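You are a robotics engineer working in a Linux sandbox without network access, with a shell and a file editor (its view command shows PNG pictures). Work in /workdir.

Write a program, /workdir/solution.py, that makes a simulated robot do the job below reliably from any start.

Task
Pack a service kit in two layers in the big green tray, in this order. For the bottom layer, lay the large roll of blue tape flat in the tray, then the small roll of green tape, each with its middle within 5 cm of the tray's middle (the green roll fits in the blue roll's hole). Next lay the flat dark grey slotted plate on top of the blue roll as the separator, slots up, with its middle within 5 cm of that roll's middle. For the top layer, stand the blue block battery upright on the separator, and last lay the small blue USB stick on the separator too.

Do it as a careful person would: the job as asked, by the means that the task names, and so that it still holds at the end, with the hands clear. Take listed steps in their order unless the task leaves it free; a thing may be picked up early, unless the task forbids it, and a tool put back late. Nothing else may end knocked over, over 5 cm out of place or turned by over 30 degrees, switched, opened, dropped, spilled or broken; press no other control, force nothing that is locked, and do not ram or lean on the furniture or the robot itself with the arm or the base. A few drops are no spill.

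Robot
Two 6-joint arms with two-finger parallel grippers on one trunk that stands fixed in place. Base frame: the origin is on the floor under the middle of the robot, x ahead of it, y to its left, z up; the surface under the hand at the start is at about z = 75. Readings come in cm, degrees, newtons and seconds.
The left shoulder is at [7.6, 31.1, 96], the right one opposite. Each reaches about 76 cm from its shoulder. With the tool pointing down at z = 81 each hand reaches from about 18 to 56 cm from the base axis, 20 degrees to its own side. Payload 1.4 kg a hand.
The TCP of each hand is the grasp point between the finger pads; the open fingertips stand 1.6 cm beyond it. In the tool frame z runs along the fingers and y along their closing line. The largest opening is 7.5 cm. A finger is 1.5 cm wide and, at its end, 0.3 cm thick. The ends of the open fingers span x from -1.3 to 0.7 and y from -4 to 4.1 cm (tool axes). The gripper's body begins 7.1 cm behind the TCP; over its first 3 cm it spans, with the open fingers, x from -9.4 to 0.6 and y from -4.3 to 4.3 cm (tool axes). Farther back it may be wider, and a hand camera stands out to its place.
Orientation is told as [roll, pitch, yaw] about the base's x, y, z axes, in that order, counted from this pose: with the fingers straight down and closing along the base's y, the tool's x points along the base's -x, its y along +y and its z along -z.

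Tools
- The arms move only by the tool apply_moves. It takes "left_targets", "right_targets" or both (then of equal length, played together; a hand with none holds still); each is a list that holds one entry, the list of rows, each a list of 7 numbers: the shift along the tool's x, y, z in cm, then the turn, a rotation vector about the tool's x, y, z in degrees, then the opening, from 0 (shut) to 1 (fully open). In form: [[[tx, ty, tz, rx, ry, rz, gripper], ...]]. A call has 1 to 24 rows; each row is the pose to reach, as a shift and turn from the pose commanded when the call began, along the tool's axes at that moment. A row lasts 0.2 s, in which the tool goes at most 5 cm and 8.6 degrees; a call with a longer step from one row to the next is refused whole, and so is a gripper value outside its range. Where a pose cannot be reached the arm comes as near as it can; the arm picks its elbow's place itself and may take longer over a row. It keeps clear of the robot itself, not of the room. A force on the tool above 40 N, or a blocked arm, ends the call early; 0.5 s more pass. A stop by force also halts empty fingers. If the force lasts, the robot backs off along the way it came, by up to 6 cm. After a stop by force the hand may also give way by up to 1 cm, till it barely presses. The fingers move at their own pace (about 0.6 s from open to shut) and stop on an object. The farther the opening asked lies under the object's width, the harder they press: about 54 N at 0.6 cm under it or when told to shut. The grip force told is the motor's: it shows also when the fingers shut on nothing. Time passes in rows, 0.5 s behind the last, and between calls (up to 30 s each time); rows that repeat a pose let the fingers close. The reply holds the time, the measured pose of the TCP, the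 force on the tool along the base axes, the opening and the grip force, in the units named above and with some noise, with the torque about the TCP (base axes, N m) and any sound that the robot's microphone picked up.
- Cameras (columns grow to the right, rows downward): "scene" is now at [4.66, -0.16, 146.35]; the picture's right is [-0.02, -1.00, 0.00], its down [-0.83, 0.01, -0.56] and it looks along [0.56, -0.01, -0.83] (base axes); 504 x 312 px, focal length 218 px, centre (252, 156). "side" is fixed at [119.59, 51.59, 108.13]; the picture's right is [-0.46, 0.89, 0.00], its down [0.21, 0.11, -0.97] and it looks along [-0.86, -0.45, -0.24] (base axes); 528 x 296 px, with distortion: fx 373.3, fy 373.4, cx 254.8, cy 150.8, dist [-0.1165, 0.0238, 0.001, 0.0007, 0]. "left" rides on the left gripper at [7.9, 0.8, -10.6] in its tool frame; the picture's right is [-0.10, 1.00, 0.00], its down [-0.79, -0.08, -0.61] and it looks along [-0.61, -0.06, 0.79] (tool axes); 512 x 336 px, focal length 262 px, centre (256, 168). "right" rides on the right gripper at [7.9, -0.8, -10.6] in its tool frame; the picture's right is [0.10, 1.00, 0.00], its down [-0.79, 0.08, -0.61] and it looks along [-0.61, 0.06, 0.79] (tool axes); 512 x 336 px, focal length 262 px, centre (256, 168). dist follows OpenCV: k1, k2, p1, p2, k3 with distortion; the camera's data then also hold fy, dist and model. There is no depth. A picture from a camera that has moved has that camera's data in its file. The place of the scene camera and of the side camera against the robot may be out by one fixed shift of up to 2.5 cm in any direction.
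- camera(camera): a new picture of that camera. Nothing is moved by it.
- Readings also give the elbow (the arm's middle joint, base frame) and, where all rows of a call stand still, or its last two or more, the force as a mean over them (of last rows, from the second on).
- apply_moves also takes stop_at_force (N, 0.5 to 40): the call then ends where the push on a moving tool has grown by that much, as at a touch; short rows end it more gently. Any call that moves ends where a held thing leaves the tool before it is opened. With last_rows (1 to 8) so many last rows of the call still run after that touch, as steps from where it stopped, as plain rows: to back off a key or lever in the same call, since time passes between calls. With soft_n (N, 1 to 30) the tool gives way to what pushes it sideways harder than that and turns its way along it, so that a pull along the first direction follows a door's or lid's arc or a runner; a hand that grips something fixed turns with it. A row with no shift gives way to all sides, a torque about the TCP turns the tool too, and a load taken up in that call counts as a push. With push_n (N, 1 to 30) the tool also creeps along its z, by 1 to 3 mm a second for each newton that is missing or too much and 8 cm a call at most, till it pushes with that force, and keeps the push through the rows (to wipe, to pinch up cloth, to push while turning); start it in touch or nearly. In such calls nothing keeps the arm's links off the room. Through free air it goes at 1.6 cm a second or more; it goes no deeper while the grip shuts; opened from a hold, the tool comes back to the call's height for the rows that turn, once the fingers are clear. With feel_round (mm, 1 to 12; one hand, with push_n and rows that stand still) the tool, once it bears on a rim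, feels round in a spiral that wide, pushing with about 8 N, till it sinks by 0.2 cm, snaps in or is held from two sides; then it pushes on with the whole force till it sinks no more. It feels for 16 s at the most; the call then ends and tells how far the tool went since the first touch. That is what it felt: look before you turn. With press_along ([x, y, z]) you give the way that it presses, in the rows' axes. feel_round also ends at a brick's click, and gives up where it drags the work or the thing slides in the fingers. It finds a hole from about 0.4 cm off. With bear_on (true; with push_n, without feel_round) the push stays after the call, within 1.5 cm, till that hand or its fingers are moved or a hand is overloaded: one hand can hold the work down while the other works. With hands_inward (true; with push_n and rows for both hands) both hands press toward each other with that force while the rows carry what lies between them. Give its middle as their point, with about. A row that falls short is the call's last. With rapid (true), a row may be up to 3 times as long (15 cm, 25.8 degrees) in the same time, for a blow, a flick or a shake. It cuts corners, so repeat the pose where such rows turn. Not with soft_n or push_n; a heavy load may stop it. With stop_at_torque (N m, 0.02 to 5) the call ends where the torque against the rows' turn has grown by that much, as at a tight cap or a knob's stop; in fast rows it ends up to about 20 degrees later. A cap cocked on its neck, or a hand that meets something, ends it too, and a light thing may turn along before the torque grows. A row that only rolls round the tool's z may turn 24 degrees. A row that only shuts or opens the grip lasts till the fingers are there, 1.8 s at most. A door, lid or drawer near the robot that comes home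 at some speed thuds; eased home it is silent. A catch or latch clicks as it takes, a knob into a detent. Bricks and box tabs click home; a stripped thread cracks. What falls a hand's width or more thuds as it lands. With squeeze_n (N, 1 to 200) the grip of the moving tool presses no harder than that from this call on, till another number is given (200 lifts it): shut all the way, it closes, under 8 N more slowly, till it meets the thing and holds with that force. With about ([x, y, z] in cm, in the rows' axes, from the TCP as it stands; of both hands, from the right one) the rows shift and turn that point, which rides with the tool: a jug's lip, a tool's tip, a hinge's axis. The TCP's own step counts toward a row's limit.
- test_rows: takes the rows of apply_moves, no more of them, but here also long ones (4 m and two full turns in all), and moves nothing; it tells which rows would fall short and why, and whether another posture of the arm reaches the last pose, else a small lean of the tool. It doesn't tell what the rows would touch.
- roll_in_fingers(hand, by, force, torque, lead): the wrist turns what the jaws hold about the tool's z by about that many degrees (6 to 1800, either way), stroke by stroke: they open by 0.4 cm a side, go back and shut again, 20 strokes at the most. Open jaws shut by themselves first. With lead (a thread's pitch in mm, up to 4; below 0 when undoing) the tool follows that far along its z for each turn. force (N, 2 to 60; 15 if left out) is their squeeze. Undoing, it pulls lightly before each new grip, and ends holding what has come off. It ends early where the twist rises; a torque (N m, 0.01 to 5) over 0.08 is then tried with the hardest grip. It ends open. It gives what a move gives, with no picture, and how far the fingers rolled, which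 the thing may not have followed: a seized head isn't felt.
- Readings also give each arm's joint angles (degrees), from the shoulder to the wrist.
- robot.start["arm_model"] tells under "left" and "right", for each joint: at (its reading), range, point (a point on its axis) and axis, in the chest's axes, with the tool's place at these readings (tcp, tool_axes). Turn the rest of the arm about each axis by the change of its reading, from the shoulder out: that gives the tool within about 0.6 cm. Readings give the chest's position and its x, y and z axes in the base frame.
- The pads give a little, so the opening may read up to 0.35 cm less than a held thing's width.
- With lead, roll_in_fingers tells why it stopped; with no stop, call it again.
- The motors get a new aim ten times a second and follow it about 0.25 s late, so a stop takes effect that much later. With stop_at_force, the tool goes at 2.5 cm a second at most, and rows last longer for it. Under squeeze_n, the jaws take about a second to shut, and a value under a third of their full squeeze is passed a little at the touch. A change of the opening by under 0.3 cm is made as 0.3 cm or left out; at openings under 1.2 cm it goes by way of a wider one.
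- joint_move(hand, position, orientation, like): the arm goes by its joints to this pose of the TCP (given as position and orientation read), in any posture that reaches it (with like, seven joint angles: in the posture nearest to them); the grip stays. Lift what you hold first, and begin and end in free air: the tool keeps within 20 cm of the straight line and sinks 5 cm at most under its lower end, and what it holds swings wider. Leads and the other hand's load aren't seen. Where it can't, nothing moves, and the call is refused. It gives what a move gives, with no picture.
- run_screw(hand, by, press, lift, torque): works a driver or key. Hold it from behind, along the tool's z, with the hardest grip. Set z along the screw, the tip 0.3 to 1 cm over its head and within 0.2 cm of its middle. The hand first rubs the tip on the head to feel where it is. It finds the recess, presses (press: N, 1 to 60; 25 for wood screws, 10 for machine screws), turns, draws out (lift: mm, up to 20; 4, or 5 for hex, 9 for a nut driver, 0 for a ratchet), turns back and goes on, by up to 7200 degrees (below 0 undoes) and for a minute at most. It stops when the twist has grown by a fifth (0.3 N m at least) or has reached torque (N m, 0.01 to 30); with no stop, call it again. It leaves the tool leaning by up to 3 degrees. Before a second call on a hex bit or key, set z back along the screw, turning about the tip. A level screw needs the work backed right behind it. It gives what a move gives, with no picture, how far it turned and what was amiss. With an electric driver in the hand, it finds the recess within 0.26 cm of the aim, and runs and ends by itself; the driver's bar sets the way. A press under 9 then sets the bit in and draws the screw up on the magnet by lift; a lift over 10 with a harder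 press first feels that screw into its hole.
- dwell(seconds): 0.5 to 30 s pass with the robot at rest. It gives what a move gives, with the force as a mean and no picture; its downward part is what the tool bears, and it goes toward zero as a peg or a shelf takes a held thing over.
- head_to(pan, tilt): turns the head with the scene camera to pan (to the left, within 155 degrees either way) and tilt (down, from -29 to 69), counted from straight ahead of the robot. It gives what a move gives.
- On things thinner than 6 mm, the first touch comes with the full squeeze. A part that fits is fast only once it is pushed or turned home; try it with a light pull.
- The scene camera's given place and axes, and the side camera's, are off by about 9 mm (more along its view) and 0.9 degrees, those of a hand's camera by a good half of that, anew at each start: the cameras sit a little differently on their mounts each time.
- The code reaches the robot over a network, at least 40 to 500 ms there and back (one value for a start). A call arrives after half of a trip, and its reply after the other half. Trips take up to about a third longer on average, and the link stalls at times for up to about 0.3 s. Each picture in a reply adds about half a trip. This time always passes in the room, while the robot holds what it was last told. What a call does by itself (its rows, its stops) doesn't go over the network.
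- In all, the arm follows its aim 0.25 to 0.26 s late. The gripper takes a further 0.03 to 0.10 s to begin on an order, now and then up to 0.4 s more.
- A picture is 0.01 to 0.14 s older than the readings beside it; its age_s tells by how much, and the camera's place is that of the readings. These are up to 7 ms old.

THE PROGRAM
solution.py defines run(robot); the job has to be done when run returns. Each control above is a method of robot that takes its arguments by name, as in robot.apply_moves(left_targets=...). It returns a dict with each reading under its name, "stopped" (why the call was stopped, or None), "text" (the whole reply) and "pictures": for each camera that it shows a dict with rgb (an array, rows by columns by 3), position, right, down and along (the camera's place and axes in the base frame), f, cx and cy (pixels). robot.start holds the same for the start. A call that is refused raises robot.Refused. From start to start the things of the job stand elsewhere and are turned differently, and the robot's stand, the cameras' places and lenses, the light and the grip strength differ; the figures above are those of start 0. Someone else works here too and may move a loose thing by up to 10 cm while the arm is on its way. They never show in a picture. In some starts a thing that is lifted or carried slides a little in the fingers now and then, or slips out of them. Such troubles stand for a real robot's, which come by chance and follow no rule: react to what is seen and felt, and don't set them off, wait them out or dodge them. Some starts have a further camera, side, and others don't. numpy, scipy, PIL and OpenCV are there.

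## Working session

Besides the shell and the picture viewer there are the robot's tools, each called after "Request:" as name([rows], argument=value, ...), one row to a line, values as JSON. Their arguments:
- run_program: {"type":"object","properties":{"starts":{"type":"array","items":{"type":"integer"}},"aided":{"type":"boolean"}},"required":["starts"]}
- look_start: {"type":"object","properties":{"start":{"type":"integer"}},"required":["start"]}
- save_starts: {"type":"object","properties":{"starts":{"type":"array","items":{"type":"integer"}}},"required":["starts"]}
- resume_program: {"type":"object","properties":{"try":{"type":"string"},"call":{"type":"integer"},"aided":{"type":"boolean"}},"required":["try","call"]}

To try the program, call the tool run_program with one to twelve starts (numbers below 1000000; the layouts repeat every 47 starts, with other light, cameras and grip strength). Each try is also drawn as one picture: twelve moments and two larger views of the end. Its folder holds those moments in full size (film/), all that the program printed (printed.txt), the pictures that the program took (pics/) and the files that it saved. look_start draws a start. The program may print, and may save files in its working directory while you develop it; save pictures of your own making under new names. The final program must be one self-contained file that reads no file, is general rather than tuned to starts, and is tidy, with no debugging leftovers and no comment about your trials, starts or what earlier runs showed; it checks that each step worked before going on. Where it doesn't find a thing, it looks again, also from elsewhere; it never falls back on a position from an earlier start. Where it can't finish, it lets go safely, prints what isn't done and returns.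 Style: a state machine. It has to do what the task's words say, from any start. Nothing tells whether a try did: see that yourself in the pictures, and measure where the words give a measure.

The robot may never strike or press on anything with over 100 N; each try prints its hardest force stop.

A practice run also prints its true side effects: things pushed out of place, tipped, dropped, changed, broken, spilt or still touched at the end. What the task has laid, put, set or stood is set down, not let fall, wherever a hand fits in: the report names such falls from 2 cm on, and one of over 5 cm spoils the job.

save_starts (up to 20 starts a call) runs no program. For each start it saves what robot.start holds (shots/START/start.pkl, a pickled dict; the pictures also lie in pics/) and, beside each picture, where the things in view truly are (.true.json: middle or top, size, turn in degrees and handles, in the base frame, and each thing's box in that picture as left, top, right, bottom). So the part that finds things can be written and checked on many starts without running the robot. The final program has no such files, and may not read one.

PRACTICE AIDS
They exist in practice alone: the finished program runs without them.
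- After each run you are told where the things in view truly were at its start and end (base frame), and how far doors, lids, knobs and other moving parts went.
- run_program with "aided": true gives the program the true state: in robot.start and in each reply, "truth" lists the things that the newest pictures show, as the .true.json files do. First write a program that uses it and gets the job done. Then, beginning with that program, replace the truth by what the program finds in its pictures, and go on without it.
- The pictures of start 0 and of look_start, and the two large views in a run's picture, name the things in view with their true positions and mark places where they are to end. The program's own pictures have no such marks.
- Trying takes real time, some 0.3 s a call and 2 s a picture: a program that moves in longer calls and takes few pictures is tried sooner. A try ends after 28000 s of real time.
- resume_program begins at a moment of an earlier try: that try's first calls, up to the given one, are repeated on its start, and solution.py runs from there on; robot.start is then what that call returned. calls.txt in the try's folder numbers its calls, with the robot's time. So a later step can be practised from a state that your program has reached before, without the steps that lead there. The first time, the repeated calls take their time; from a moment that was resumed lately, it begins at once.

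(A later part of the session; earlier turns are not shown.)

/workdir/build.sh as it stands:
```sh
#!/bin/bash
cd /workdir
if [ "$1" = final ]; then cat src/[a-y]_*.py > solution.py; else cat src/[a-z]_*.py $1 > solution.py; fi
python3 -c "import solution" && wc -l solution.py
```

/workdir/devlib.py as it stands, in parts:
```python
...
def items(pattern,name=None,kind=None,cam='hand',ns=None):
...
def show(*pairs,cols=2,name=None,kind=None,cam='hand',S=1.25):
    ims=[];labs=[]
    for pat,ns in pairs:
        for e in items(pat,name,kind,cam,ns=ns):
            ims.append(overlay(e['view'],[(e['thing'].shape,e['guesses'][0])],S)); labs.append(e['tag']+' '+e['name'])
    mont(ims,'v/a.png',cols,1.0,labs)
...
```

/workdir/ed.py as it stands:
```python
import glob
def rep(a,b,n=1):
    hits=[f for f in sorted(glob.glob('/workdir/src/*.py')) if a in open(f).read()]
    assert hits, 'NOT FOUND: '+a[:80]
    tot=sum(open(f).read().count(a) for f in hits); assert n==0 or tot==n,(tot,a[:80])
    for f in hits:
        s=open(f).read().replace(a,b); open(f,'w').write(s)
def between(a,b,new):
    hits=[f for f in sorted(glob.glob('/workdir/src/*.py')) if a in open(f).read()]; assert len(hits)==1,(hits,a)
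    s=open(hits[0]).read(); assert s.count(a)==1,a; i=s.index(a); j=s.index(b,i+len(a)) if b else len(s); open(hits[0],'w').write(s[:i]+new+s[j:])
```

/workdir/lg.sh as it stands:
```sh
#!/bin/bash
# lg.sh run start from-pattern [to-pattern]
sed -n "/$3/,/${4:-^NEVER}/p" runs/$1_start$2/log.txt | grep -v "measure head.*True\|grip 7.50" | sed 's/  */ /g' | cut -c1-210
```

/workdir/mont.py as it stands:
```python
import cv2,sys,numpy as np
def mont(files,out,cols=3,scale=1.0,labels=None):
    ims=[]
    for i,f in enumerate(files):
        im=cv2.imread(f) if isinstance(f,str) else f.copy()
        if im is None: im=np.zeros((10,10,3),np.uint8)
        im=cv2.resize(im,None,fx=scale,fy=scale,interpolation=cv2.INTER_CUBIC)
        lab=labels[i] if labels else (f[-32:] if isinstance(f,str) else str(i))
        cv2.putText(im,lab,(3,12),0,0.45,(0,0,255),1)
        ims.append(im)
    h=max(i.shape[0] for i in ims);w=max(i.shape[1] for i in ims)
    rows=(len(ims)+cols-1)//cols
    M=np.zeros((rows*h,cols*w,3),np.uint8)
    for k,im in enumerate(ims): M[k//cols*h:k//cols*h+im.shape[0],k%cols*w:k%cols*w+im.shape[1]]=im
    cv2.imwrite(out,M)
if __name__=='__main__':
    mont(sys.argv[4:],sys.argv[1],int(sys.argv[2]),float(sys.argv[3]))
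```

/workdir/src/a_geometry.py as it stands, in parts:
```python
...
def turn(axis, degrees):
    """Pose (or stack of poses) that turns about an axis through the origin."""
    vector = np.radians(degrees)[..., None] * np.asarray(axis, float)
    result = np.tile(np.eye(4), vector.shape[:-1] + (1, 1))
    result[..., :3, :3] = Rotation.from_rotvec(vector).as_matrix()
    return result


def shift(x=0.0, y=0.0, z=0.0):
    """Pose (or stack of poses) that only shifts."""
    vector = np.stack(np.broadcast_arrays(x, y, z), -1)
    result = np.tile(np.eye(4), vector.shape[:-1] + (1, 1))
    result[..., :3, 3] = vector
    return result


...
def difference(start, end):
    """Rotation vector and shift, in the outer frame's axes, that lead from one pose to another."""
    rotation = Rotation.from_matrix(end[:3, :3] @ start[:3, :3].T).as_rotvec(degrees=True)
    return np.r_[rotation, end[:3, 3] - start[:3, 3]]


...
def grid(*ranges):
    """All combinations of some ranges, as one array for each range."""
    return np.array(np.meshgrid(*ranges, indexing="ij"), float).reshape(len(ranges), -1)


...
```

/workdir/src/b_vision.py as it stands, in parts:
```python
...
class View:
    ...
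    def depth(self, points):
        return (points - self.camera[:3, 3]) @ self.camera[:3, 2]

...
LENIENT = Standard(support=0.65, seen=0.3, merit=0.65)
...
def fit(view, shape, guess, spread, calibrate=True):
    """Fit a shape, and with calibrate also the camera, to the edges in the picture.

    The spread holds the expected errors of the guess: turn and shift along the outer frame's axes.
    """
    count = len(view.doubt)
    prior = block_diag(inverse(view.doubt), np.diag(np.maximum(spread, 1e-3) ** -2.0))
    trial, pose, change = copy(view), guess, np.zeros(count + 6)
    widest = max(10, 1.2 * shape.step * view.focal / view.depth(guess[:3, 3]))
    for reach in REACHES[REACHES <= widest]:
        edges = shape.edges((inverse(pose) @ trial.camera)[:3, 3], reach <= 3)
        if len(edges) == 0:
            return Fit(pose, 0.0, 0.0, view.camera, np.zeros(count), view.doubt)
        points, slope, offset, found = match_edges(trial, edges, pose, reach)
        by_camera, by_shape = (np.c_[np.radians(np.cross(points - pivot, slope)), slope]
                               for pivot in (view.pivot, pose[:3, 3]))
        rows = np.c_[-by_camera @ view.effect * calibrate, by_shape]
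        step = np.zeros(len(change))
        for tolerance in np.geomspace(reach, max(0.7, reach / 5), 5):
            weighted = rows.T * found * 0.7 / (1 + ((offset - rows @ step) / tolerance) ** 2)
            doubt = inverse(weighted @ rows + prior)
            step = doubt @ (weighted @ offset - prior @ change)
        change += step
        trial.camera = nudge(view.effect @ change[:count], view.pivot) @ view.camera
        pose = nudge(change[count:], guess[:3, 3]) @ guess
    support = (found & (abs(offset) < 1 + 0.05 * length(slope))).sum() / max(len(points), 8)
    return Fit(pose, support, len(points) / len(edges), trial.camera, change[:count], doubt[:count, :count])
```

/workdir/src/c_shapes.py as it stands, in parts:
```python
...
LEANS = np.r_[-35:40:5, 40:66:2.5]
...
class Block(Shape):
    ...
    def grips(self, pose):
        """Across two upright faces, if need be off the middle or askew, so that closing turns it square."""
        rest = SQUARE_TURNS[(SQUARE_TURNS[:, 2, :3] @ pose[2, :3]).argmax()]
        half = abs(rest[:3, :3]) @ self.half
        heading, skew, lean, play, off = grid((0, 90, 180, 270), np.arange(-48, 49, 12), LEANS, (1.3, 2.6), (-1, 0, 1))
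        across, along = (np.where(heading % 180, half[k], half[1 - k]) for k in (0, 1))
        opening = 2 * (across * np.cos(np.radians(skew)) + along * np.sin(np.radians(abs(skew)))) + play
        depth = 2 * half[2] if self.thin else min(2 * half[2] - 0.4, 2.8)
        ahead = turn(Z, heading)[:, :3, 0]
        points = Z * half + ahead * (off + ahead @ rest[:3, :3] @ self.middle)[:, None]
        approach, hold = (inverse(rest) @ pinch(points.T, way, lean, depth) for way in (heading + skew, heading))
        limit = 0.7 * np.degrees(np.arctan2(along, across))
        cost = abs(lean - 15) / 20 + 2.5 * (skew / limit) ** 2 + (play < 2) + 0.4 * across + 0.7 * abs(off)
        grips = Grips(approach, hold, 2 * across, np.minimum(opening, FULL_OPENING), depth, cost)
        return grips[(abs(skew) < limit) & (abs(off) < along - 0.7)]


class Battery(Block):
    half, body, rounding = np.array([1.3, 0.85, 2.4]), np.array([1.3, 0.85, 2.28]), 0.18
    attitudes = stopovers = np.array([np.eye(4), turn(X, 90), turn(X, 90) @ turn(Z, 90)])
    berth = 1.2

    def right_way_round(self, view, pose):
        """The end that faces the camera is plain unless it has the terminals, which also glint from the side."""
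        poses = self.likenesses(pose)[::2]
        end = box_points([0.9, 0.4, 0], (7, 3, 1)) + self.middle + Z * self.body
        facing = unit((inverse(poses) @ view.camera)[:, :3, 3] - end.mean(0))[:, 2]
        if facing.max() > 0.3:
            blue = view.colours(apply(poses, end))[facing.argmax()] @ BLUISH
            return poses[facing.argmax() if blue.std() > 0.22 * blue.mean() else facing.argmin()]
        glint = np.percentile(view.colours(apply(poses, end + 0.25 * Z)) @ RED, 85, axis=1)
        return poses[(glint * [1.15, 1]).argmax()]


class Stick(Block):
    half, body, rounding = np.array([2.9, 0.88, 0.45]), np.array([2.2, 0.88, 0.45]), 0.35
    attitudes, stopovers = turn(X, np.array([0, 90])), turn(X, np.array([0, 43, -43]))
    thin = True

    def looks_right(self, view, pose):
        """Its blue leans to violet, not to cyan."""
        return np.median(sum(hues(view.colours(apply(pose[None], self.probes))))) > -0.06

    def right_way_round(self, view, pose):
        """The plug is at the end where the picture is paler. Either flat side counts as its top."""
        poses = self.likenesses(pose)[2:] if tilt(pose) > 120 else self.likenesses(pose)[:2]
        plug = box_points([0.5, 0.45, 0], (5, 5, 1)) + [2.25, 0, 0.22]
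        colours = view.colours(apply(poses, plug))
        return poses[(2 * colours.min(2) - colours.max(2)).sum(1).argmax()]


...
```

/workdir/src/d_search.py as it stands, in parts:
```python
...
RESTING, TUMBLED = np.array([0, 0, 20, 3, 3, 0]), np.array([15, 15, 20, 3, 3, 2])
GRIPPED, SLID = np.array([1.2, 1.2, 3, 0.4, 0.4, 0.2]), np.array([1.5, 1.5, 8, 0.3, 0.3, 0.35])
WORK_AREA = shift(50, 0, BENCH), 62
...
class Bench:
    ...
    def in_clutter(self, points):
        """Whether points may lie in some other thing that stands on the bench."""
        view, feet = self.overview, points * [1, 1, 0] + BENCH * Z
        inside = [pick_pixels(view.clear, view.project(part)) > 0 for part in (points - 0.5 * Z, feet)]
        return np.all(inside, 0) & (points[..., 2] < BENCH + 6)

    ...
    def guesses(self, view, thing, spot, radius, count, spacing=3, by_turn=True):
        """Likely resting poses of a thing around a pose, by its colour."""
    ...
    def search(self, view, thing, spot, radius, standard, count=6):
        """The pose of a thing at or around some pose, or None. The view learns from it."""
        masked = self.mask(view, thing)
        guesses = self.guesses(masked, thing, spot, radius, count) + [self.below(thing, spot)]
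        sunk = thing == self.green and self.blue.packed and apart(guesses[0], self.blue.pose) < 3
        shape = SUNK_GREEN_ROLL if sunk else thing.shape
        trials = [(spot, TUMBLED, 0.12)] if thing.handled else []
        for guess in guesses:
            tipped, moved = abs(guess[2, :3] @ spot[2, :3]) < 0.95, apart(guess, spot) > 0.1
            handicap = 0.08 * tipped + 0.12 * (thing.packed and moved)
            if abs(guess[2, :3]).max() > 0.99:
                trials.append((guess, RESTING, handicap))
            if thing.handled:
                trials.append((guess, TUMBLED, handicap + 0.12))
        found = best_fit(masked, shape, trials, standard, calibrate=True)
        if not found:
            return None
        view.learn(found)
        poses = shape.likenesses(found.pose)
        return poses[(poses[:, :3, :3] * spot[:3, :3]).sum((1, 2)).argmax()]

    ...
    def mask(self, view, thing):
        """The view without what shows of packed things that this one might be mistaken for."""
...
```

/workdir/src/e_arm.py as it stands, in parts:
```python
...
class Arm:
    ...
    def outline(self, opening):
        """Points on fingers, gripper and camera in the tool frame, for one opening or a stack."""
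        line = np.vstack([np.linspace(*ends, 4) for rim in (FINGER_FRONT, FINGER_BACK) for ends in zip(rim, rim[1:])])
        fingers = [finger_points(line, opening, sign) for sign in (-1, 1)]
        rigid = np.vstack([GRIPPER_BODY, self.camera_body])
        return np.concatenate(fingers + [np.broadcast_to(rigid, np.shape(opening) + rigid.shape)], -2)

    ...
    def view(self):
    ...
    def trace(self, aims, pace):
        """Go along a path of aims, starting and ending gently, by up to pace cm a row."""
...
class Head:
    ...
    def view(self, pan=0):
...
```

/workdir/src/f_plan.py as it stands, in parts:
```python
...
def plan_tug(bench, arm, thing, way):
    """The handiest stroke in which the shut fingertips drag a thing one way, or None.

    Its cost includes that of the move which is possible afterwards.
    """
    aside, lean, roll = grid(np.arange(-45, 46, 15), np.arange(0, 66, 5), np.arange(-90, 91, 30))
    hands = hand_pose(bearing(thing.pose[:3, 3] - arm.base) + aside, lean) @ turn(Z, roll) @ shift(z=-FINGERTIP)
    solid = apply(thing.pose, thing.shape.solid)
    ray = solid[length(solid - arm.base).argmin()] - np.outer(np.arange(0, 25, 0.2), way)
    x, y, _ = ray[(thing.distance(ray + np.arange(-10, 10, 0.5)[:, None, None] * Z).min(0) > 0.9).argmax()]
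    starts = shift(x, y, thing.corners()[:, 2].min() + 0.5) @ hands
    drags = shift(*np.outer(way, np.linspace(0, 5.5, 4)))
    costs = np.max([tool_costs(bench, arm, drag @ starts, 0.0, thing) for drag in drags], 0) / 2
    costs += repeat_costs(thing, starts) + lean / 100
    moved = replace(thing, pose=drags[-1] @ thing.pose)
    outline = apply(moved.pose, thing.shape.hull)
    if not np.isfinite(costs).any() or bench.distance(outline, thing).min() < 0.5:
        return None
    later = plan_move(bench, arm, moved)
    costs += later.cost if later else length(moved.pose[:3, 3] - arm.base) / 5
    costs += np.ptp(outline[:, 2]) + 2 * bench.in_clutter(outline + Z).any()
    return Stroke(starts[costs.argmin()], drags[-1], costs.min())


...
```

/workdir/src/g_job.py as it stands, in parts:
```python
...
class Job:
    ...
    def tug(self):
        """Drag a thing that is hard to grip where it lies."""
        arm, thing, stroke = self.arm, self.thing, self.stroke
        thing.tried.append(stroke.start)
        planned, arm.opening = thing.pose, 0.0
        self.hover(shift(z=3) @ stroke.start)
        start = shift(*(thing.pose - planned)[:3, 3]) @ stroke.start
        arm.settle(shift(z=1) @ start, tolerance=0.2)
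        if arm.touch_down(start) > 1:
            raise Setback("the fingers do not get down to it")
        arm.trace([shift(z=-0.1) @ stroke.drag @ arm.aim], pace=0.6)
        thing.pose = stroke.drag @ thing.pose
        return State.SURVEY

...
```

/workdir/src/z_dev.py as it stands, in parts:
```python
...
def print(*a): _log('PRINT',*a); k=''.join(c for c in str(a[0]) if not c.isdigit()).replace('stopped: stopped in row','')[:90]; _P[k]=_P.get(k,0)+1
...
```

```bash
cd /workdir && cat > t41.py <<'E'
import glob,re,collections
R=collections.defaultdict(list)
for f in sorted(glob.glob('runs/0[12]*/log.txt')):
    p=None
    for l in open(f):
        m=re.search(r'plan \w+ cost [\d.]+ lean ([\d.]+) w ([\d.]+) open [\d.]+ skew ([\d.]+)',l)
        if m: p=tuple(map(float,m.groups()))
        m=re.search(r'\] GRASP (.*)',l)
        if m: name=m.group(1)
        m=re.search(r'grip 0.00 ([\d.]+)',l)
        if m and p:
            if name in('battery','USB stick'): R[name,p[1],p[2]].append(float(m.group(1)))
            p=None
for k in sorted(R): print(k,len(R[k]),sorted(R[k])[-8:])
E
python3 t41.py; ./lg.sh 022 127 "INSPECT battery" "INSPECT USB" | grep "plan\|grip\|PRINT\|measure hand"; ./lg.sh 022 141 "SET_DOWN battery" "VERIFY" | head -20
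```

```text
('USB stick', 1.76, 0.0) 20 [1.68, 1.68, 1.68, 1.68, 1.68, 1.69, 1.7, 1.7]
('USB stick', 1.76, 12.0) 20 [1.69, 1.69, 1.69, 1.69, 1.69, 1.7, 1.71, 1.72]
('USB stick', 1.76, 24.0) 32 [1.7, 1.7, 1.7, 1.7, 1.7, 1.7, 1.71, 1.73]
('USB stick', 1.76, 36.0) 3 [1.66, 1.66, 1.68]
('USB stick', 1.76, 48.0) 2 [1.67, 1.69]
('USB stick', 5.8, 0.0) 41 [5.7, 5.7, 5.7, 5.7, 5.7, 5.71, 5.71, 5.71]
('USB stick', 5.8, 12.0) 2 [5.81, 5.83]
('battery', 1.7, 0.0) 50 [1.67, 1.68, 1.68, 1.68, 1.68, 1.68, 1.68, 1.68]
('battery', 1.7, 12.0) 13 [1.67, 1.67, 1.67, 1.67, 1.68, 1.68, 1.68, 2.85]
('battery', 1.7, 24.0) 5 [1.66, 1.67, 1.67, 1.67, 1.68]
('battery', 1.7, 36.0) 5 [1.66, 2.82, 2.85, 2.86, 2.87]
('battery', 1.7, 48.0) 1 [4.26]
('battery', 2.6, 0.0) 50 [2.58, 2.58, 2.58, 2.58, 2.58, 2.58, 2.58, 2.6]
('battery', 2.6, 12.0) 12 [2.56, 2.56, 2.59, 2.6, 2.74, 2.76, 2.82, 2.84]
('battery', 2.6, 24.0) 3 [2.58, 2.58, 3.02]
('battery', 2.6, 36.0) 2 [2.56, 2.56]
[137] measure hand battery False none [ 72.32 -38.44 77.4 ]
[140] measure hand battery True 0.97/1.0/0.71/0 [ 54.56 -18.22 77.4 ] yaw -128 tilt 0 ERR [-0.04 0.08 -0. ] yaw -2 truetilt 0
[140] plan right cost 5.36 lean 20.00 w 1.70 open 5.50 skew 36.00 q [ 11.34 57.74 61.46 55.54 70.03 -75.64] [46.06 55.35 57.88 46.28 90.28 2.52] place [3. 1.75 2.9 ]
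[147] grip 0.00 2.87
[147] PRINT battery, grasp: the fingers did not get hold of it
[148] grip 4.47 4.47
[156] measure hand battery True 1.00/1.0/0.94/0 [ 54.47 -18.21 77.4 ] yaw -127 tilt 0 ERR [-0.13 0.09 0. ] yaw -1 truetilt 0
[156] plan right cost 5.96 lean 40.00 w 1.70 open 5.50 skew 36.00 q [ 5.54 57. 66.92 50.6 50.37 -81.02] [46.4 40.81 91.63 7.18 91.8 3.1 ] place [3. 1.75 2.9 ]
[165] grip 0.00 2.82
[165] PRINT battery, grasp: the fingers did not get hold of it
[166] grip 4.42 4.42
[174] measure hand battery True 1.00/1.0/0.70/0 [ 54.65 -18.04 77.4 ] yaw -125 tilt 0 ERR [0.15 0.26 0. ] yaw 0 truetilt 0
[183] PRINT battery, tug: the right hand is held up
[190] measure hand battery True 0.95/1.0/0.70/0 [ 52.03 -18.82 77.4 ] yaw -128 tilt 0 ERR [0.13 0.28 0. ] yaw 1 truetilt 0
[190] plan right cost 3.58 lean 20.00 w 1.70 open 3.00 skew 0.00 q [ 11.95 46.64 83.26 34.46 77.04 -36.82] [45.91 55.77 57.34 46.84 90.47 3.46] place [3. 1.75 2.9 ]
[197] grip 0.00 1.66
[202] measure hand slotted plate True 0.99/0.4/0.51/1 [41.94 5.27 78.4 ] yaw 45 tilt 0 ERR [-0.16 0.37 0. ] yaw 179 truetilt 0
[206] measure hand slotted plate True 0.98/0.5/0.56/0 [41.96 5.26 78.4 ] yaw 46 tilt 0 ERR [-0.14 0.36 0. ] yaw 180 truetilt 0
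[222] grip 3.26 3.28
[228] measure hand slotted plate True 0.94/0.6/0.67/0 [41.95 4.95 78.4 ] yaw 46 tilt 0 ERR [-0.15 0.05 0. ] yaw 180 truetilt 0
[228] measure hand battery True 1.00/1.0/0.96/0 [42.81 8.55 81.3 ] yaw -133 tilt 0 ERR [-0.09 0.15 0. ] yaw -0 truetilt 0
[353] SET_DOWN battery
[355] heldfit 0.97/0.5/0.81/0 d [-0.13 0.21 0.13 0.19 0.27 -0.2 ] [45.67 15.07 84.58] yaw -127 tilt 0 ERR [-0.43 0.37 0.18] yaw 2 truetilt 1
[355] measure hand slotted plate False none [43.24 12.18 78.4 ]
[355] PRINT battery, set_down: the slotted plate is not where it was
[355] RECOVER battery
[356] CARRY battery
[359] SET_DOWN battery
[361] heldfit 0.97/0.5/0.82/0 d [-0.17 -0.03 0.11 0.02 0.02 -0.03] [45.25 14.66 83.72] yaw -127 tilt 1 ERR [-0.35 0.36 0.22] yaw 1 truetilt 1
[361] measure hand slotted plate True 0.97/0.4/0.41/2 [43.19 12.4 78.4 ] yaw 23 tilt 0 ERR [-0.11 0.3 0. ] yaw 0 truetilt 0
[363] settle [ 0.04 -0.02 0.09]
[365] heldfit 0.97/0.5/0.82/0 d [-0.11 0.14 0.08 -0. -0. -0. ] [45.22 15.21 82.43] yaw -127 tilt 0 ERR [-0.18 0.31 0.03] yaw 1 truetilt 0
[365] measure hand slotted plate True 0.95/0.4/0.44/0 [43.21 12.4 78.4 ] yaw 23 tilt 0 ERR [-0.09 0.3 0. ] yaw 0 truetilt 0
[367] settle [ 0.02 -0.07 0.06]
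[376] touch [ 1.41 -1.05 -0.02 0.15 0.28 -0.04]
[377] grip 3.28 3.28
[378] VERIFY battery
```

```bash
cd /workdir && cp -r src old/src_022 && cat t14.py && python3 - <<'E'
from ed import *
rep('''        heading, skew, lean, play, off = grid((0, 90, 180, 270), np.arange(-48, 49, 12), LEANS, (1.3, 2.6), (-1, 0, 1))''',
'''        heading, skew, lean, play, off = grid((0, 90, 180, 270), self.skews, LEANS, (1.3, 2.6), (-1, 0, 1))''')
rep('''    berth = 1.2
''','''    berth, skews = 1.2, np.arange(-24, 25, 12)
''')
rep('''turn(X, np.array([0, 43, -43]))
    thin = True
''','''turn(X, np.array([0, 43, -43]))
    thin, skews = True, np.arange(-48, 49, 12)
''')
rep('''        arm.trace([shift(z=-0.1) @ stroke.drag @ arm.aim], pace=0.6)
''','''        eased = shift(z=0.7) @ arm.aim  # so that the fingertips barely press on the bench
        arm.trace([eased, stroke.drag @ eased], pace=0.6)
''')
rep('''    costs += np.ptp(outline[:, 2]) + 2 * bench.in_clutter(outline + Z).any()''','''    costs += np.ptp(outline[:, 2]) + 4 * thing.shape.large + 2 * bench.in_clutter(outline + Z).any()''')
rep('''    widest = max(10, 1.2 * shape.step * view.focal / view.depth(guess[:3, 3]))
''','''    scope = min(1.2 * shape.step, 4 * spread[3] if spread.any() else np.inf)
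    widest = max(10, scope * view.focal / view.depth(guess[:3, 3]))
''')
rep('''GRIPPED, SLID = ''','''UNMOVED = np.array([0, 0, 2, 0.15, 0.15, 0])
GRIPPED, SLID = ''')
rep('''        trials = [(spot, TUMBLED, 0.12)] if thing.handled else []
''','''        trials = [(guesses[-1], UNMOVED, 0.15)] + [(spot, TUMBLED, 0.12)] * thing.handled
''')
E
```

```text
import sys
exec(open('devlib.py').read())
def scene(s,upto):
    d=pickle.load(open(f'shots/{s}/start.pkl','rb')); tr=truth(s)
    class R:
        start=d
        def head_to(s,**k): pass
        def camera(s,camera): return d
    j=Job(R()); b=j.bench
    for t in [b.tray]+b.kit: t.pose=[p for n,p in tr.items() if NAMES[n] is t.shape][0]
    b.note_clutter(j.head.view())
    for t in b.kit[:upto]:
        p,c=b.places(t); t.pose=p[np.broadcast_to(c,len(p)).argmin()]; t.packed=True
    return j,b,b.kit[upto],j.arms[1]
def desc(b,a,t,T,op):
    P=apply(T,a.outline(op)); return f'lean {180-tilt(T):.0f} q{a.joints(T)[0][[2,4,5]].round()} room {b.distance(P,t).min():.1f} clut {b.in_clutter(P).sum()}'
if __name__=='__main__':
  for s in map(int,sys.argv[2:]):
    j,b,t,a=scene(s,int(sys.argv[1])); t0=time.time(); m=plan_move(b,a,t); t1=time.time(); k=cheapest(*(plan_tug(b,a,t,w) for w in circle(12))) if not m or m.cost>4.5 else None
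    print(s,f'{t1-t0:.1f}s/{time.time()-t1:.1f}s', m and f'MOVE {m.cost:.1f} {"" if m.base else "RELAY "}w{m.grip.width:.1f} sk{length(difference(m.grip.approach,m.grip.hold)[:3]):.0f} '+desc(b,a,t,t.pose@m.grip.approach,m.grip.opening), k and f'TUG {k.cost:.1f} {k.drag[:2,3].round(1)} '+desc(b,a,t,k.start,0.) or '')
```

```bash
cd /workdir && (python3 t14.py 3 $(seq 0 17) > /tmp/a.txt & python3 t14.py 3 $(seq 18 35) > /tmp/b.txt; wait; cat /tmp/a.txt /tmp/b.txt); python3 -c "
from devlib import *
show(('022_start141',[355,361]),name='slotted plate')"
```

```text
0 0.2s/0.0s MOVE 2.3 w1.7 sk0 lean 35 q[101. 114.  39.] room 9.4 clut 0 
1 0.2s/0.0s MOVE 2.0 w2.6 sk0 lean 30 q[ 50. 108.  35.] room 3.2 clut 0 
2 0.2s/0.0s MOVE 1.7 w1.7 sk0 lean 25 q[ 72. 109.  47.] room 12.2 clut 0 
3 0.3s/0.0s MOVE 1.8 w2.6 sk0 lean 30 q[97. 88. -3.] room 18.4 clut 0 
4 0.1s/0.0s MOVE 2.7 w2.6 sk0 lean 42 q[ 49.  64. -32.] room 2.7 clut 0 
5 0.1s/0.0s MOVE 2.3 w1.7 sk0 lean 40 q[105.  75. -19.] room 17.6 clut 0 
6 0.1s/4.1s MOVE 8.8 w2.6 sk12 lean 10 q[46. 93. 18.] room 0.3 clut 0 TUG 8.8 [-0.  -5.5] lean 15 q[41. 79. 14.] room 0.8 clut 0
7 0.3s/0.0s MOVE 1.9 w1.7 sk0 lean 20 q[ 56.  71. -73.] room 1.3 clut 0 
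8 0.1s/0.0s MOVE 3.5 w1.7 sk12 lean 45 q[ 95.  51. -53.] room 2.6 clut 0 
9 0.4s/0.0s MOVE 1.1 w1.7 sk0 lean 15 q[ 80. 101.  44.] room 3.0 clut 0 
10 0.4s/0.0s MOVE 1.4 w2.6 sk0 lean 20 q[ 78.  83. -21.] room 5.9 clut 0 
11 0.3s/0.0s MOVE 2.0 w2.6 sk0 lean 20 q[ 69.  72. -63.] room 1.5 clut 0 
12 0.3s/0.0s MOVE 2.0 w1.7 sk0 lean 30 q[ 99.  66. -50.] room 3.4 clut 0 
13 0.3s/0.0s MOVE 1.5 w2.6 sk0 lean 20 q[107.  77. -38.] room 2.7 clut 0 
14 0.2s/0.0s MOVE 2.1 w2.6 sk0 lean 30 q[121.  71. -36.] room 3.6 clut 0 
15 0.1s/0.0s MOVE 2.4 w1.7 sk12 lean 40 q[ 47.  79. -13.] room 4.1 clut 0 
16 0.3s/0.0s MOVE 1.3 w1.7 sk0 lean 20 q[ 87.  81. -25.] room 5.3 clut 0 
17 0.2s/0.0s MOVE 2.5 w2.6 sk0 lean 40 q[110.  71. -24.] room 8.2 clut 0 
18 0.4s/0.0s MOVE 1.5 w2.6 sk0 lean 25 q[118.  93.   7.] room 5.5 clut 0 
19 0.1s/0.0s MOVE 3.9 w1.7 sk0 lean 50 q[107. 103.  11.] room 4.0 clut 1 
20 0.2s/0.0s MOVE 1.9 w2.6 sk0 lean 30 q[53. 99. 16.] room 1.8 clut 0 
21 0.4s/0.0s MOVE 1.4 w2.6 sk0 lean 20 q[ 84.  83. -19.] room 3.1 clut 0 
22 0.2s/0.0s MOVE 1.3 w1.7 sk0 lean 20 q[ 59.  81. -25.] room 2.7 clut 0 
23 0.2s/0.0s MOVE 1.9 w1.7 sk0 lean 30 q[ 89.  80. -18.] room 3.4 clut 0 
24 0.3s/0.0s MOVE 1.1 w1.7 sk0 lean 15 q[57. 98. 33.] room 3.9 clut 0 
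25 0.2s/0.0s MOVE 1.5 w1.7 sk0 lean 25 q[73. 96. 12.] room 4.4 clut 0 
26 0.3s/0.0s MOVE 1.2 w1.7 sk0 lean 20 q[ 70.  82. -22.] room 8.1 clut 0 
27 0.2s/0.0s MOVE 2.1 w1.7 sk0 lean 25 q[132.  69. -57.] room 8.0 clut 0 
28 0.2s/0.0s MOVE 2.5 w1.7 sk0 lean 15 q[ 71.  78. -54.] room 0.8 clut 0 
29 0.3s/0.0s MOVE 1.3 w1.7 sk0 lean 20 q[91. 99. 27.] room 10.6 clut 0 
30 0.2s/0.0s MOVE 3.0 w2.6 sk12 lean 25 q[ 67.  67. -68.] room 1.5 clut 0 
31 0.6s/0.0s MOVE 1.2 w2.6 sk0 lean 15 q[90. 97. 29.] room 10.3 clut 0 
32 0.4s/0.0s MOVE 1.5 w2.6 sk0 lean 20 q[108.  95.  15.] room 7.4 clut 0 
33 0.1s/5.5s MOVE 4.7 w1.7 sk0 lean 35 q[ 89.  66. -40.] room 0.6 clut 0 TUG 6.3 [-4.8 -2.8] lean 25 q[71. 76. -1.] room 1.6 clut 0
34 0.3s/0.0s MOVE 1.9 w2.6 sk0 lean 30 q[97. 94.  8.] room 7.5 clut 0 
35 0.2s/0.0s MOVE 2.5 w2.6 sk0 lean 35 q[ 96.  64. -43.] room 5.1 clut 0 
```

View /workdir/v/a.png

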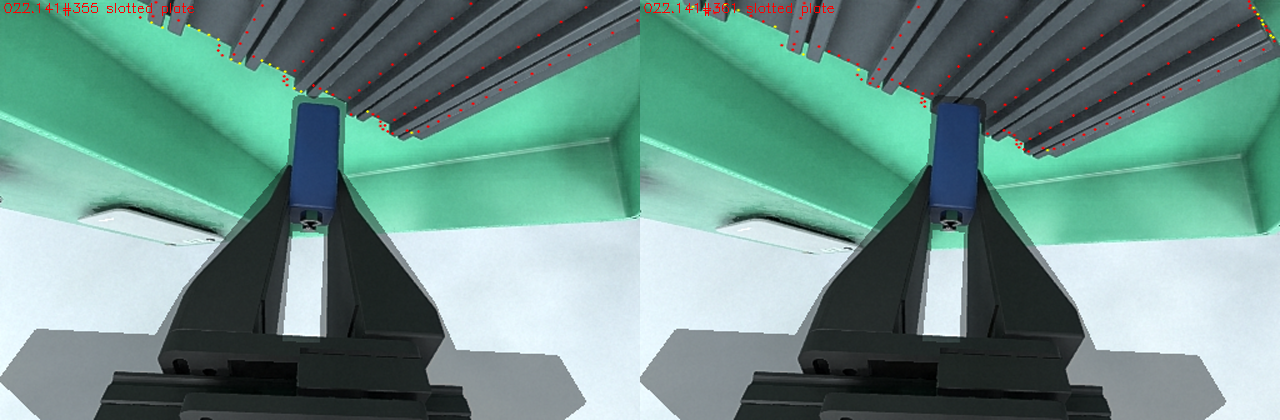

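```bash
cd /workdir && cat > t40.py <<'E'
from devlib import *
for e in items('022_start141','slotted plate',ns=[97,159,233,355]):
    b,t,v=e['bench'],e['thing'],e['view']; spot=e['guesses'][0]
    r=fit(b.mask(v,t),t.shape,spot,UNMOVED); print(f'{r.support:.2f} {r.seen:.2f}',end=' ')
    p=b.search(v,t,spot,e['radius'],LENIENT)
    print(e['tag'],None if p is None else difference(spot,p))
E
python3 t40.py; ./build.sh
```

```text
0.91 0.72 022.141#97 [-0.    0.    0.78 -0.17  0.18  0.  ]
1.00 0.26 022.141#159 None
0.92 0.71 022.141#233 [-0.    0.    0.25 -0.09  0.02  0.  ]
0.97 0.29 022.141#355 None
1715 solution.py
```

Request:
run_program(starts=[149,150,151,152,153,154,155,156,157,174,176,188], aided=true)

```text
start 149: the program ran to its end; ended at 395 s after 261 calls; force stops 0; side effects: none; picture: runs/023_start149/film.png
truly, at the start (base frame, cm): masking tape middle [59.1, 33.4, 76.2], turned -179.0 degrees; pass crate top [57.2, 7.2, 75.4], turned -1.0 degrees; insulating tape middle [36.4, 29.7, 75.9], turned 51.0 degrees; memory tray middle [48.3, -27.8, 75.5], turned -108.0 degrees; block battery middle [51.4, -13.2, 77.4], turned -94.0 degrees; usb stick middle [65.2, -22.3, 75.4], turned -95.0 degrees; pass tray middle [57.2, 7.2, 78.5], turned -1.0 degrees; bench brush middle [65.0, -33.0, 76.7], turned -90.0 degrees
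truly, at the end (base frame, cm): masking tape middle [54.6, 6.0, 76.6], turned 166.0 degrees; pass crate top [57.2, 7.2, 75.4], turned -1.0 degrees; insulating tape middle [54.5, 5.7, 76.3], turned 48.0 degrees; memory tray middle [54.6, 5.6, 78.4], turned -138.0 degrees; block battery middle [55.9, 9.1, 81.3], turned -136.0 degrees; usb stick middle [51.5, 6.6, 79.4], turned -46.0 degrees
truly, parts that move: parts scale tare button slides from 0 (shut) to 2 (open) mm: -0 at the start, -0 to -0 on the way, -0 at the end

start 150: the program ran to its end; ended at 373 s after 261 calls; force stops 0; side effects: none; picture: runs/023_start150/film.png
truly, at the start (base frame, cm): masking tape middle [65.4, 29.5, 76.2], turned -84.0 degrees; pass crate top [44.0, -1.3, 75.4], turned 163.0 degrees; insulating tape middle [41.4, 29.7, 75.9], turned 135.0 degrees; memory tray middle [37.8, -40.1, 75.5], turned -159.0 degrees; block battery middle [52.5, -28.0, 77.4], turned 138.0 degrees; usb stick middle [70.5, -28.0, 75.4], turned -121.0 degrees; pass tray middle [44.0, -1.3, 78.5], turned 163.0 degrees; bench brush middle [60.0, -43.0, 76.7], turned -90.0 degrees
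truly, at the end (base frame, cm): masking tape middle [45.9, -1.6, 76.6], turned -116.0 degrees; pass crate top [44.0, -1.3, 75.4], turned 163.0 degrees; insulating tape middle [45.4, -1.8, 76.3], turned 104.0 degrees; memory tray middle [46.3, -1.8, 78.4], turned -143.0 degrees; block battery middle [47.7, 1.6, 81.3], turned -142.0 degrees; usb stick middle [43.4, -3.6, 79.4], turned 171.0 degrees; bench brush middle [60.1, -43.2, 76.7], turned -91.0 degrees; lot book middle [60.5, -57.0, 75.3], turned -90.0 degrees
truly, parts that move: parts scale tare button slides from 0 (shut) to 2 (open) mm: -0 at the start, -0 to -0 on the way, -0 at the end

start 151: the program ran to its end; ended at 362 s after 244 calls; force stops 0; side effects: none; picture: runs/023_start151/film.png
truly, at the start (base frame, cm): masking tape middle [53.0, 44.4, 76.2], turned 49.0 degrees; pass crate top [46.5, 1.9, 75.4], turned 169.0 degrees; insulating tape middle [39.6, 26.9, 75.9], turned -68.0 degrees; memory tray middle [46.2, -30.8, 75.5], turned -179.0 degrees; block battery middle [55.1, -25.6, 77.4], turned -64.0 degrees; usb stick middle [63.3, -25.5, 75.4], turned 119.0 degrees; pass tray middle [46.5, 1.9, 78.5], turned 169.0 degrees
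truly, at the end (base frame, cm): masking tape middle [45.3, 0.8, 76.6], turned -4.0 degrees; pass crate top [46.5, 1.9, 75.4], turned 169.0 degrees; insulating tape middle [44.9, 0.7, 76.3], turned -93.0 degrees; memory tray middle [46.0, 0.1, 78.4], turned -124.0 degrees; block battery middle [49.2, 1.9, 81.3], turned -34.0 degrees; usb stick middle [47.3, -2.8, 79.4], turned 132.0 degrees; bench brush middle [60.0, -38.0, 76.7], turned -90.0 degrees; lot book middle [60.5, -52.0, 75.3], turned -90.0 degrees
truly, parts that move: parts scale tare button slides from 0 (shut) to 2 (open) mm: -0 at the start, -0 to -0 on the way, -0 at the end

start 152: the program ran to its end; ended at 397 s after 259 calls; force stops 0; side effects: none; picture: runs/023_start152/film.png
truly, at the start (base frame, cm): masking tape middle [55.1, 35.9, 76.2], turned 166.0 degrees; pass crate top [41.5, 5.8, 75.4], turned -96.0 degrees; insulating tape middle [39.7, 32.0, 75.9], turned -178.0 degrees; memory tray middle [31.9, -29.9, 75.5], turned 130.0 degrees; block battery middle [54.2, -20.0, 77.4], turned 164.0 degrees; usb stick middle [62.5, -19.0, 75.4], turned -152.0 degrees; pass tray middle [41.5, 5.8, 78.5], turned -96.0 degrees; bench brush middle [55.0, -38.0, 76.7], turned -90.0 degrees; lot book middle [55.5, -52.0, 75.3], turned -90.0 degrees; flux cleaner wick pot middle [74.0, -25.0, 79.9], turned 180.0 degrees
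truly, at the end (base frame, cm): masking tape middle [41.3, 5.5, 76.6], turned 116.0 degrees; pass crate top [41.5, 5.8, 75.4], turned -96.0 degrees; insulating tape middle [41.0, 5.2, 76.3], turned 133.0 degrees; memory tray middle [41.6, 5.0, 78.4], turned -141.0 degrees; block battery middle [42.9, 8.4, 81.3], turned 131.0 degrees; usb stick middle [39.7, 3.1, 79.4], turned -72.0 degrees; bench brush middle [55.0, -38.0, 76.7], turned -90.0 degrees; lot book middle [55.5, -52.0, 75.3], turned -90.0 degrees
truly, parts that move: parts scale tare button slides from 0 (shut) to 2 (open) mm: -0 at the start, -0 to -0 on the way, -0 at the end

start 153: the program ran to its end; ended at 402 s after 263 calls; force stops 0; side effects: none; picture: runs/023_start153/film.png
truly, at the start (base frame, cm): masking tape middle [50.9, 41.3, 76.2], turned 109.0 degrees; pass crate top [44.9, 10.2, 75.4], turned 1.0 degrees; insulating tape middle [32.9, 42.5, 75.9], turned 84.0 degrees; memory tray middle [34.8, -21.3, 75.5], turned 97.0 degrees; block battery middle [46.2, -10.9, 77.4], turned -105.0 degrees; usb stick middle [56.7, -20.0, 75.4], turned -42.0 degrees; pass tray middle [44.9, 10.2, 78.5], turned 1.0 degrees; bench brush middle [55.0, -38.0, 76.7], turned -90.0 degrees
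truly, at the end (base frame, cm): masking tape middle [42.8, 8.5, 76.6], turned 70.0 degrees; pass crate top [44.9, 10.2, 75.4], turned 1.0 degrees; insulating tape middle [42.5, 8.2, 76.3], turned 24.0 degrees; memory tray middle [42.9, 7.7, 78.4], turned 61.0 degrees; block battery middle [42.9, 11.3, 81.3], turned -118.0 degrees; usb stick middle [43.3, 4.9, 79.4], turned -7.0 degrees; bench brush middle [55.0, -38.0, 76.7], turned -90.0 degrees; lot book middle [55.5, -52.0, 75.3], turned -90.0 degrees; pass tray middle [44.9, 10.2, 78.5], turned 1.0 degrees
truly, parts that move: parts scale tare button slides from 0 (shut) to 2 (open) mm: -0 at the start, -0 to -0 on the way, -0 at the end

start 154: the program ran to its end; ended at 409 s after 246 calls; force stops 0; side effects: none; picture: runs/023_start154/film.png
truly, at the start (base frame, cm): masking tape middle [54.0, 33.3, 76.2], turned 72.0 degrees; pass crate top [45.8, -1.1, 75.4], turned -94.0 degrees; insulating tape middle [32.7, 33.4, 75.9], turned 16.0 degrees; memory tray middle [29.9, -42.0, 75.5], turned 161.0 degrees; block battery middle [46.1, -27.7, 77.4], turned -49.0 degrees; usb stick middle [61.8, -32.2, 75.4], turned -49.0 degrees; bench brush middle [55.0, -43.0, 76.7], turned -90.0 degrees; pass tray middle [45.8, -1.1, 78.5], turned -94.0 degrees; lot book middle [55.5, -57.0, 75.3], turned -90.0 degrees; flux cleaner wick pot middle [74.0, -30.0, 79.9], turned 180.0 degrees
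truly, at the end (base frame, cm): masking tape middle [46.1, -1.1, 76.6], turned 27.0 degrees; pass crate top [45.8, -1.1, 75.4], turned -94.0 degrees; insulating tape middle [45.4, -1.0, 76.3], turned -28.0 degrees; memory tray middle [45.9, -0.9, 78.4], turned -143.0 degrees; block battery middle [46.2, 1.5, 81.3], turned -54.0 degrees; usb stick middle [45.3, -4.6, 79.4], turned 104.0 degrees; bench brush middle [55.0, -43.0, 76.7], turned -90.0 degrees; lot book middle [55.5, -57.0, 75.3], turned -90.0 degrees

start 155: the program ran to its end; ended at 480 s after 262 calls; force stops 0; side effects: none; picture: runs/023_start155/film.png
truly, at the start (base frame, cm): masking tape middle [63.4, 29.5, 76.2], turned 1.0 degrees; pass crate top [52.8, 1.7, 75.4], turned -164.0 degrees; insulating tape middle [35.2, 41.3, 75.9], turned 34.0 degrees; memory tray middle [36.3, -44.5, 75.5], turned 143.0 degrees; block battery middle [44.0, -23.9, 77.4], turned -45.0 degrees; usb stick middle [64.2, -31.9, 75.4], turned -168.0 degrees; pass tray middle [52.8, 1.7, 78.5], turned -164.0 degrees; bench brush middle [60.0, -43.0, 76.7], turned -90.0 degrees
truly, at the end (base frame, cm): masking tape middle [51.4, 0.2, 76.6], turned -29.0 degrees; pass crate top [52.8, 1.7, 75.4], turned -164.0 degrees; insulating tape middle [51.4, 0.6, 76.3], turned -14.0 degrees; memory tray middle [51.7, -0.1, 78.4], turned -154.0 degrees; block battery middle [53.9, 3.2, 81.3], turned -63.0 degrees; usb stick middle [49.3, -1.3, 79.4], turned -87.0 degrees; bench brush middle [60.0, -43.0, 76.7], turned -90.0 degrees; lot book middle [60.5, -57.0, 75.3], turned -90.0 degrees
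truly, parts that move: parts scale tare button slides from 0 (shut) to 2 (open) mm: -0 at the start, -0 to -0 on the way, -0 at the end

start 156: the program ran to its end; ended at 363 s after 244 calls; force stops 0; side effects: none; picture: runs/023_start156/film.png
truly, at the start (base frame, cm): masking tape middle [59.3, 47.9, 76.2], turned -118.0 degrees; pass crate top [42.9, 12.1, 75.4], turned 3.0 degrees; insulating tape middle [35.1, 41.3, 75.9], turned -49.0 degrees; memory tray middle [39.4, -38.6, 75.5], turned 174.0 degrees; block battery middle [65.8, -11.0, 77.4], turned 45.0 degrees; usb stick middle [61.2, -16.0, 75.4], turned 10.0 degrees; pass tray middle [42.9, 12.1, 78.5], turned 3.0 degrees; bench brush middle [60.0, -33.0, 76.7], turned -90.0 degrees
truly, at the end (base frame, cm): masking tape middle [42.4, 9.4, 76.6], turned -174.0 degrees; pass crate top [42.9, 12.1, 75.4], turned 3.0 degrees; insulating tape middle [42.0, 9.2, 76.3], turned -106.0 degrees; memory tray middle [42.8, 8.8, 78.4], turned -108.0 degrees; block battery middle [42.4, 12.8, 81.3], turned 71.0 degrees; usb stick middle [42.7, 6.3, 79.4], turned 4.0 degrees; pass tray middle [42.9, 12.1, 78.5], turned 3.0 degrees; bench brush middle [60.0, -33.0, 76.7], turned -90.0 degrees; lot book middle [60.5, -47.0, 75.3], turned -90.0 degrees
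truly, parts that move: parts scale tare button slides from 0 (shut) to 2 (open) mm: -0 at the start, -0 to -0 on the way, -0 at the end

start 157: the program ran to its end; ended at 480 s after 320 calls; force stops 0; side effects: none; picture: runs/023_start157/film.png
truly, at the start (base frame, cm): masking tape middle [63.5, 31.4, 76.2], turned -71.0 degrees; pass crate top [43.5, 5.9, 75.4], turned -1.0 degrees; insulating tape middle [30.6, 37.5, 75.9], turned 9.0 degrees; memory tray middle [40.7, -36.7, 75.5], turned 136.0 degrees; block battery middle [51.3, -18.2, 77.4], turned -140.0 degrees; usb stick middle [66.2, -13.2, 75.4], turned -179.0 degrees; pass tray middle [43.5, 5.9, 78.5], turned -1.0 degrees; bench brush middle [60.0, -38.0, 76.7], turned -90.0 degrees
truly, at the end (base frame, cm): masking tape middle [42.9, 4.0, 76.6], turned -112.0 degrees; pass crate top [43.5, 5.9, 75.4], turned -1.0 degrees; insulating tape middle [42.8, 4.5, 76.3], turned -38.0 degrees; memory tray middle [43.6, 3.6, 78.4], turned -120.0 degrees; block battery middle [43.6, 7.2, 81.3], turned -120.0 degrees; usb stick middle [42.1, 1.4, 79.4], turned 172.0 degrees; bench brush middle [60.0, -38.0, 76.7], turned -90.0 degrees; lot book middle [60.5, -52.0, 75.3], turned -90.0 degrees
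truly, parts that move: parts scale tare button slides from 0 (shut) to 2 (open) mm: -0 at the start, -0 to -0 on the way, -0 at the end
1x blue roll, carry: stopped in row  (left hand): the held thing left the tool; the commanded | 1x slotted plate, carry: stopped in row  (right hand): the held thing left the tool; the comm

start 174: the program ran to its end; ended at 436 s after 295 calls; force stops 0; side effects: none; picture: runs/023_start174/film.png
truly, at the start (base frame, cm): masking tape middle [54.8, 36.8, 76.2], turned 109.0 degrees; pass crate top [42.0, 5.0, 75.4], turned -90.0 degrees; insulating tape middle [40.5, 32.7, 75.9], turned -73.0 degrees; memory tray middle [36.1, -35.2, 75.5], turned 150.0 degrees; block battery middle [54.6, -18.3, 77.4], turned -126.0 degrees; usb stick middle [65.5, -16.7, 75.4], turned 85.0 degrees; pass tray middle [42.0, 5.0, 78.5], turned -90.0 degrees; bench brush middle [60.0, -38.0, 76.7], turned -90.0 degrees
truly, at the end (base frame, cm): masking tape middle [42.5, 4.8, 76.6], turned 62.0 degrees; pass crate top [42.0, 5.0, 75.4], turned -90.0 degrees; insulating tape middle [42.3, 4.5, 76.3], turned -102.0 degrees; memory tray middle [42.2, 4.9, 78.4], turned -136.0 degrees; block battery middle [44.6, 4.9, 81.3], turned -135.0 degrees; usb stick middle [39.3, 5.6, 79.4], turned 1.0 degrees; bench brush middle [60.0, -38.0, 76.7], turned -90.0 degrees; lot book middle [60.5, -52.0, 75.3], turned -90.0 degrees
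1x slotted plate, grasp: it is no longer where it was

start 176: the program ran to its end; ended at 466 s after 280 calls; force stops 0; side effects: none; picture: runs/023_start176/film.png
truly, at the start (base frame, cm): masking tape middle [55.1, 39.3, 76.2], turned -168.0 degrees; pass crate top [51.1, 6.8, 75.4], turned 2.0 degrees; insulating tape middle [41.1, 43.5, 75.9], turned 150.0 degrees; memory tray middle [38.0, -36.4, 75.5], turned 136.0 degrees; block battery middle [51.6, -16.5, 77.4], turned 150.0 degrees; usb stick middle [63.5, -18.7, 75.4], turned 108.0 degrees; pass tray middle [51.1, 6.8, 78.5], turned 2.0 degrees; bench brush middle [60.0, -38.0, 76.7], turned -90.0 degrees
truly, at the end (base frame, cm): masking tape middle [49.9, 5.3, 76.6], turned 149.0 degrees; pass crate top [51.1, 6.8, 75.4], turned 2.0 degrees; insulating tape middle [49.4, 5.2, 76.3], turned 93.0 degrees; memory tray middle [50.9, 4.9, 78.4], turned -115.0 degrees; block battery middle [50.7, 8.6, 81.3], turned 156.0 degrees; usb stick middle [52.8, 4.0, 79.4], turned 169.0 degrees; bench brush middle [60.0, -38.0, 76.7], turned -90.0 degrees; lot book middle [60.5, -52.0, 75.3], turned -90.0 degrees
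1x USB stick, grasp: it is no longer where it was

start 188: the program ran to its end; ended at 492 s after 270 calls; force stops 0; side effects: none; picture: runs/023_start188/film.png
truly, at the start (base frame, cm): masking tape middle [52.3, 47.5, 76.2], turned -169.0 degrees; pass crate top [45.0, 14.5, 75.4], turned 84.0 degrees; insulating tape middle [40.3, 42.5, 75.9], turned -85.0 degrees; memory tray middle [37.6, -22.4, 75.5], turned 97.0 degrees; block battery middle [52.6, -27.1, 77.4], turned 144.0 degrees; usb stick middle [65.0, -21.8, 75.4], turned 137.0 degrees; pass tray middle [45.0, 14.5, 78.5], turned 84.0 degrees; bench brush middle [60.0, -33.0, 76.7], turned -90.0 degrees
truly, at the end (base frame, cm): masking tape middle [43.7, 13.0, 76.6], turned 135.0 degrees; pass crate top [45.0, 14.5, 75.4], turned 84.0 degrees; insulating tape middle [43.3, 12.9, 76.3], turned -136.0 degrees; memory tray middle [44.3, 12.5, 78.4], turned 31.0 degrees; block battery middle [44.9, 15.2, 81.3], turned -151.0 degrees; usb stick middle [41.4, 8.7, 79.4], turned -149.0 degrees; pass tray middle [45.0, 14.5, 78.5], turned 84.0 degrees; bench brush middle [60.0, -33.0, 76.7], turned -90.0 degrees; lot book middle [60.5, -47.0, 75.3], turned -90.0 degrees
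truly, parts that move: parts scale tare button slides from 0 (shut) to 2 (open) mm: -0 at the start, -0 to -0 on the way, -0 at the end
1x slotted plate, grasp: it is no longer where it was | 1x USB stick, verify: it is not seen to lie as it should
```

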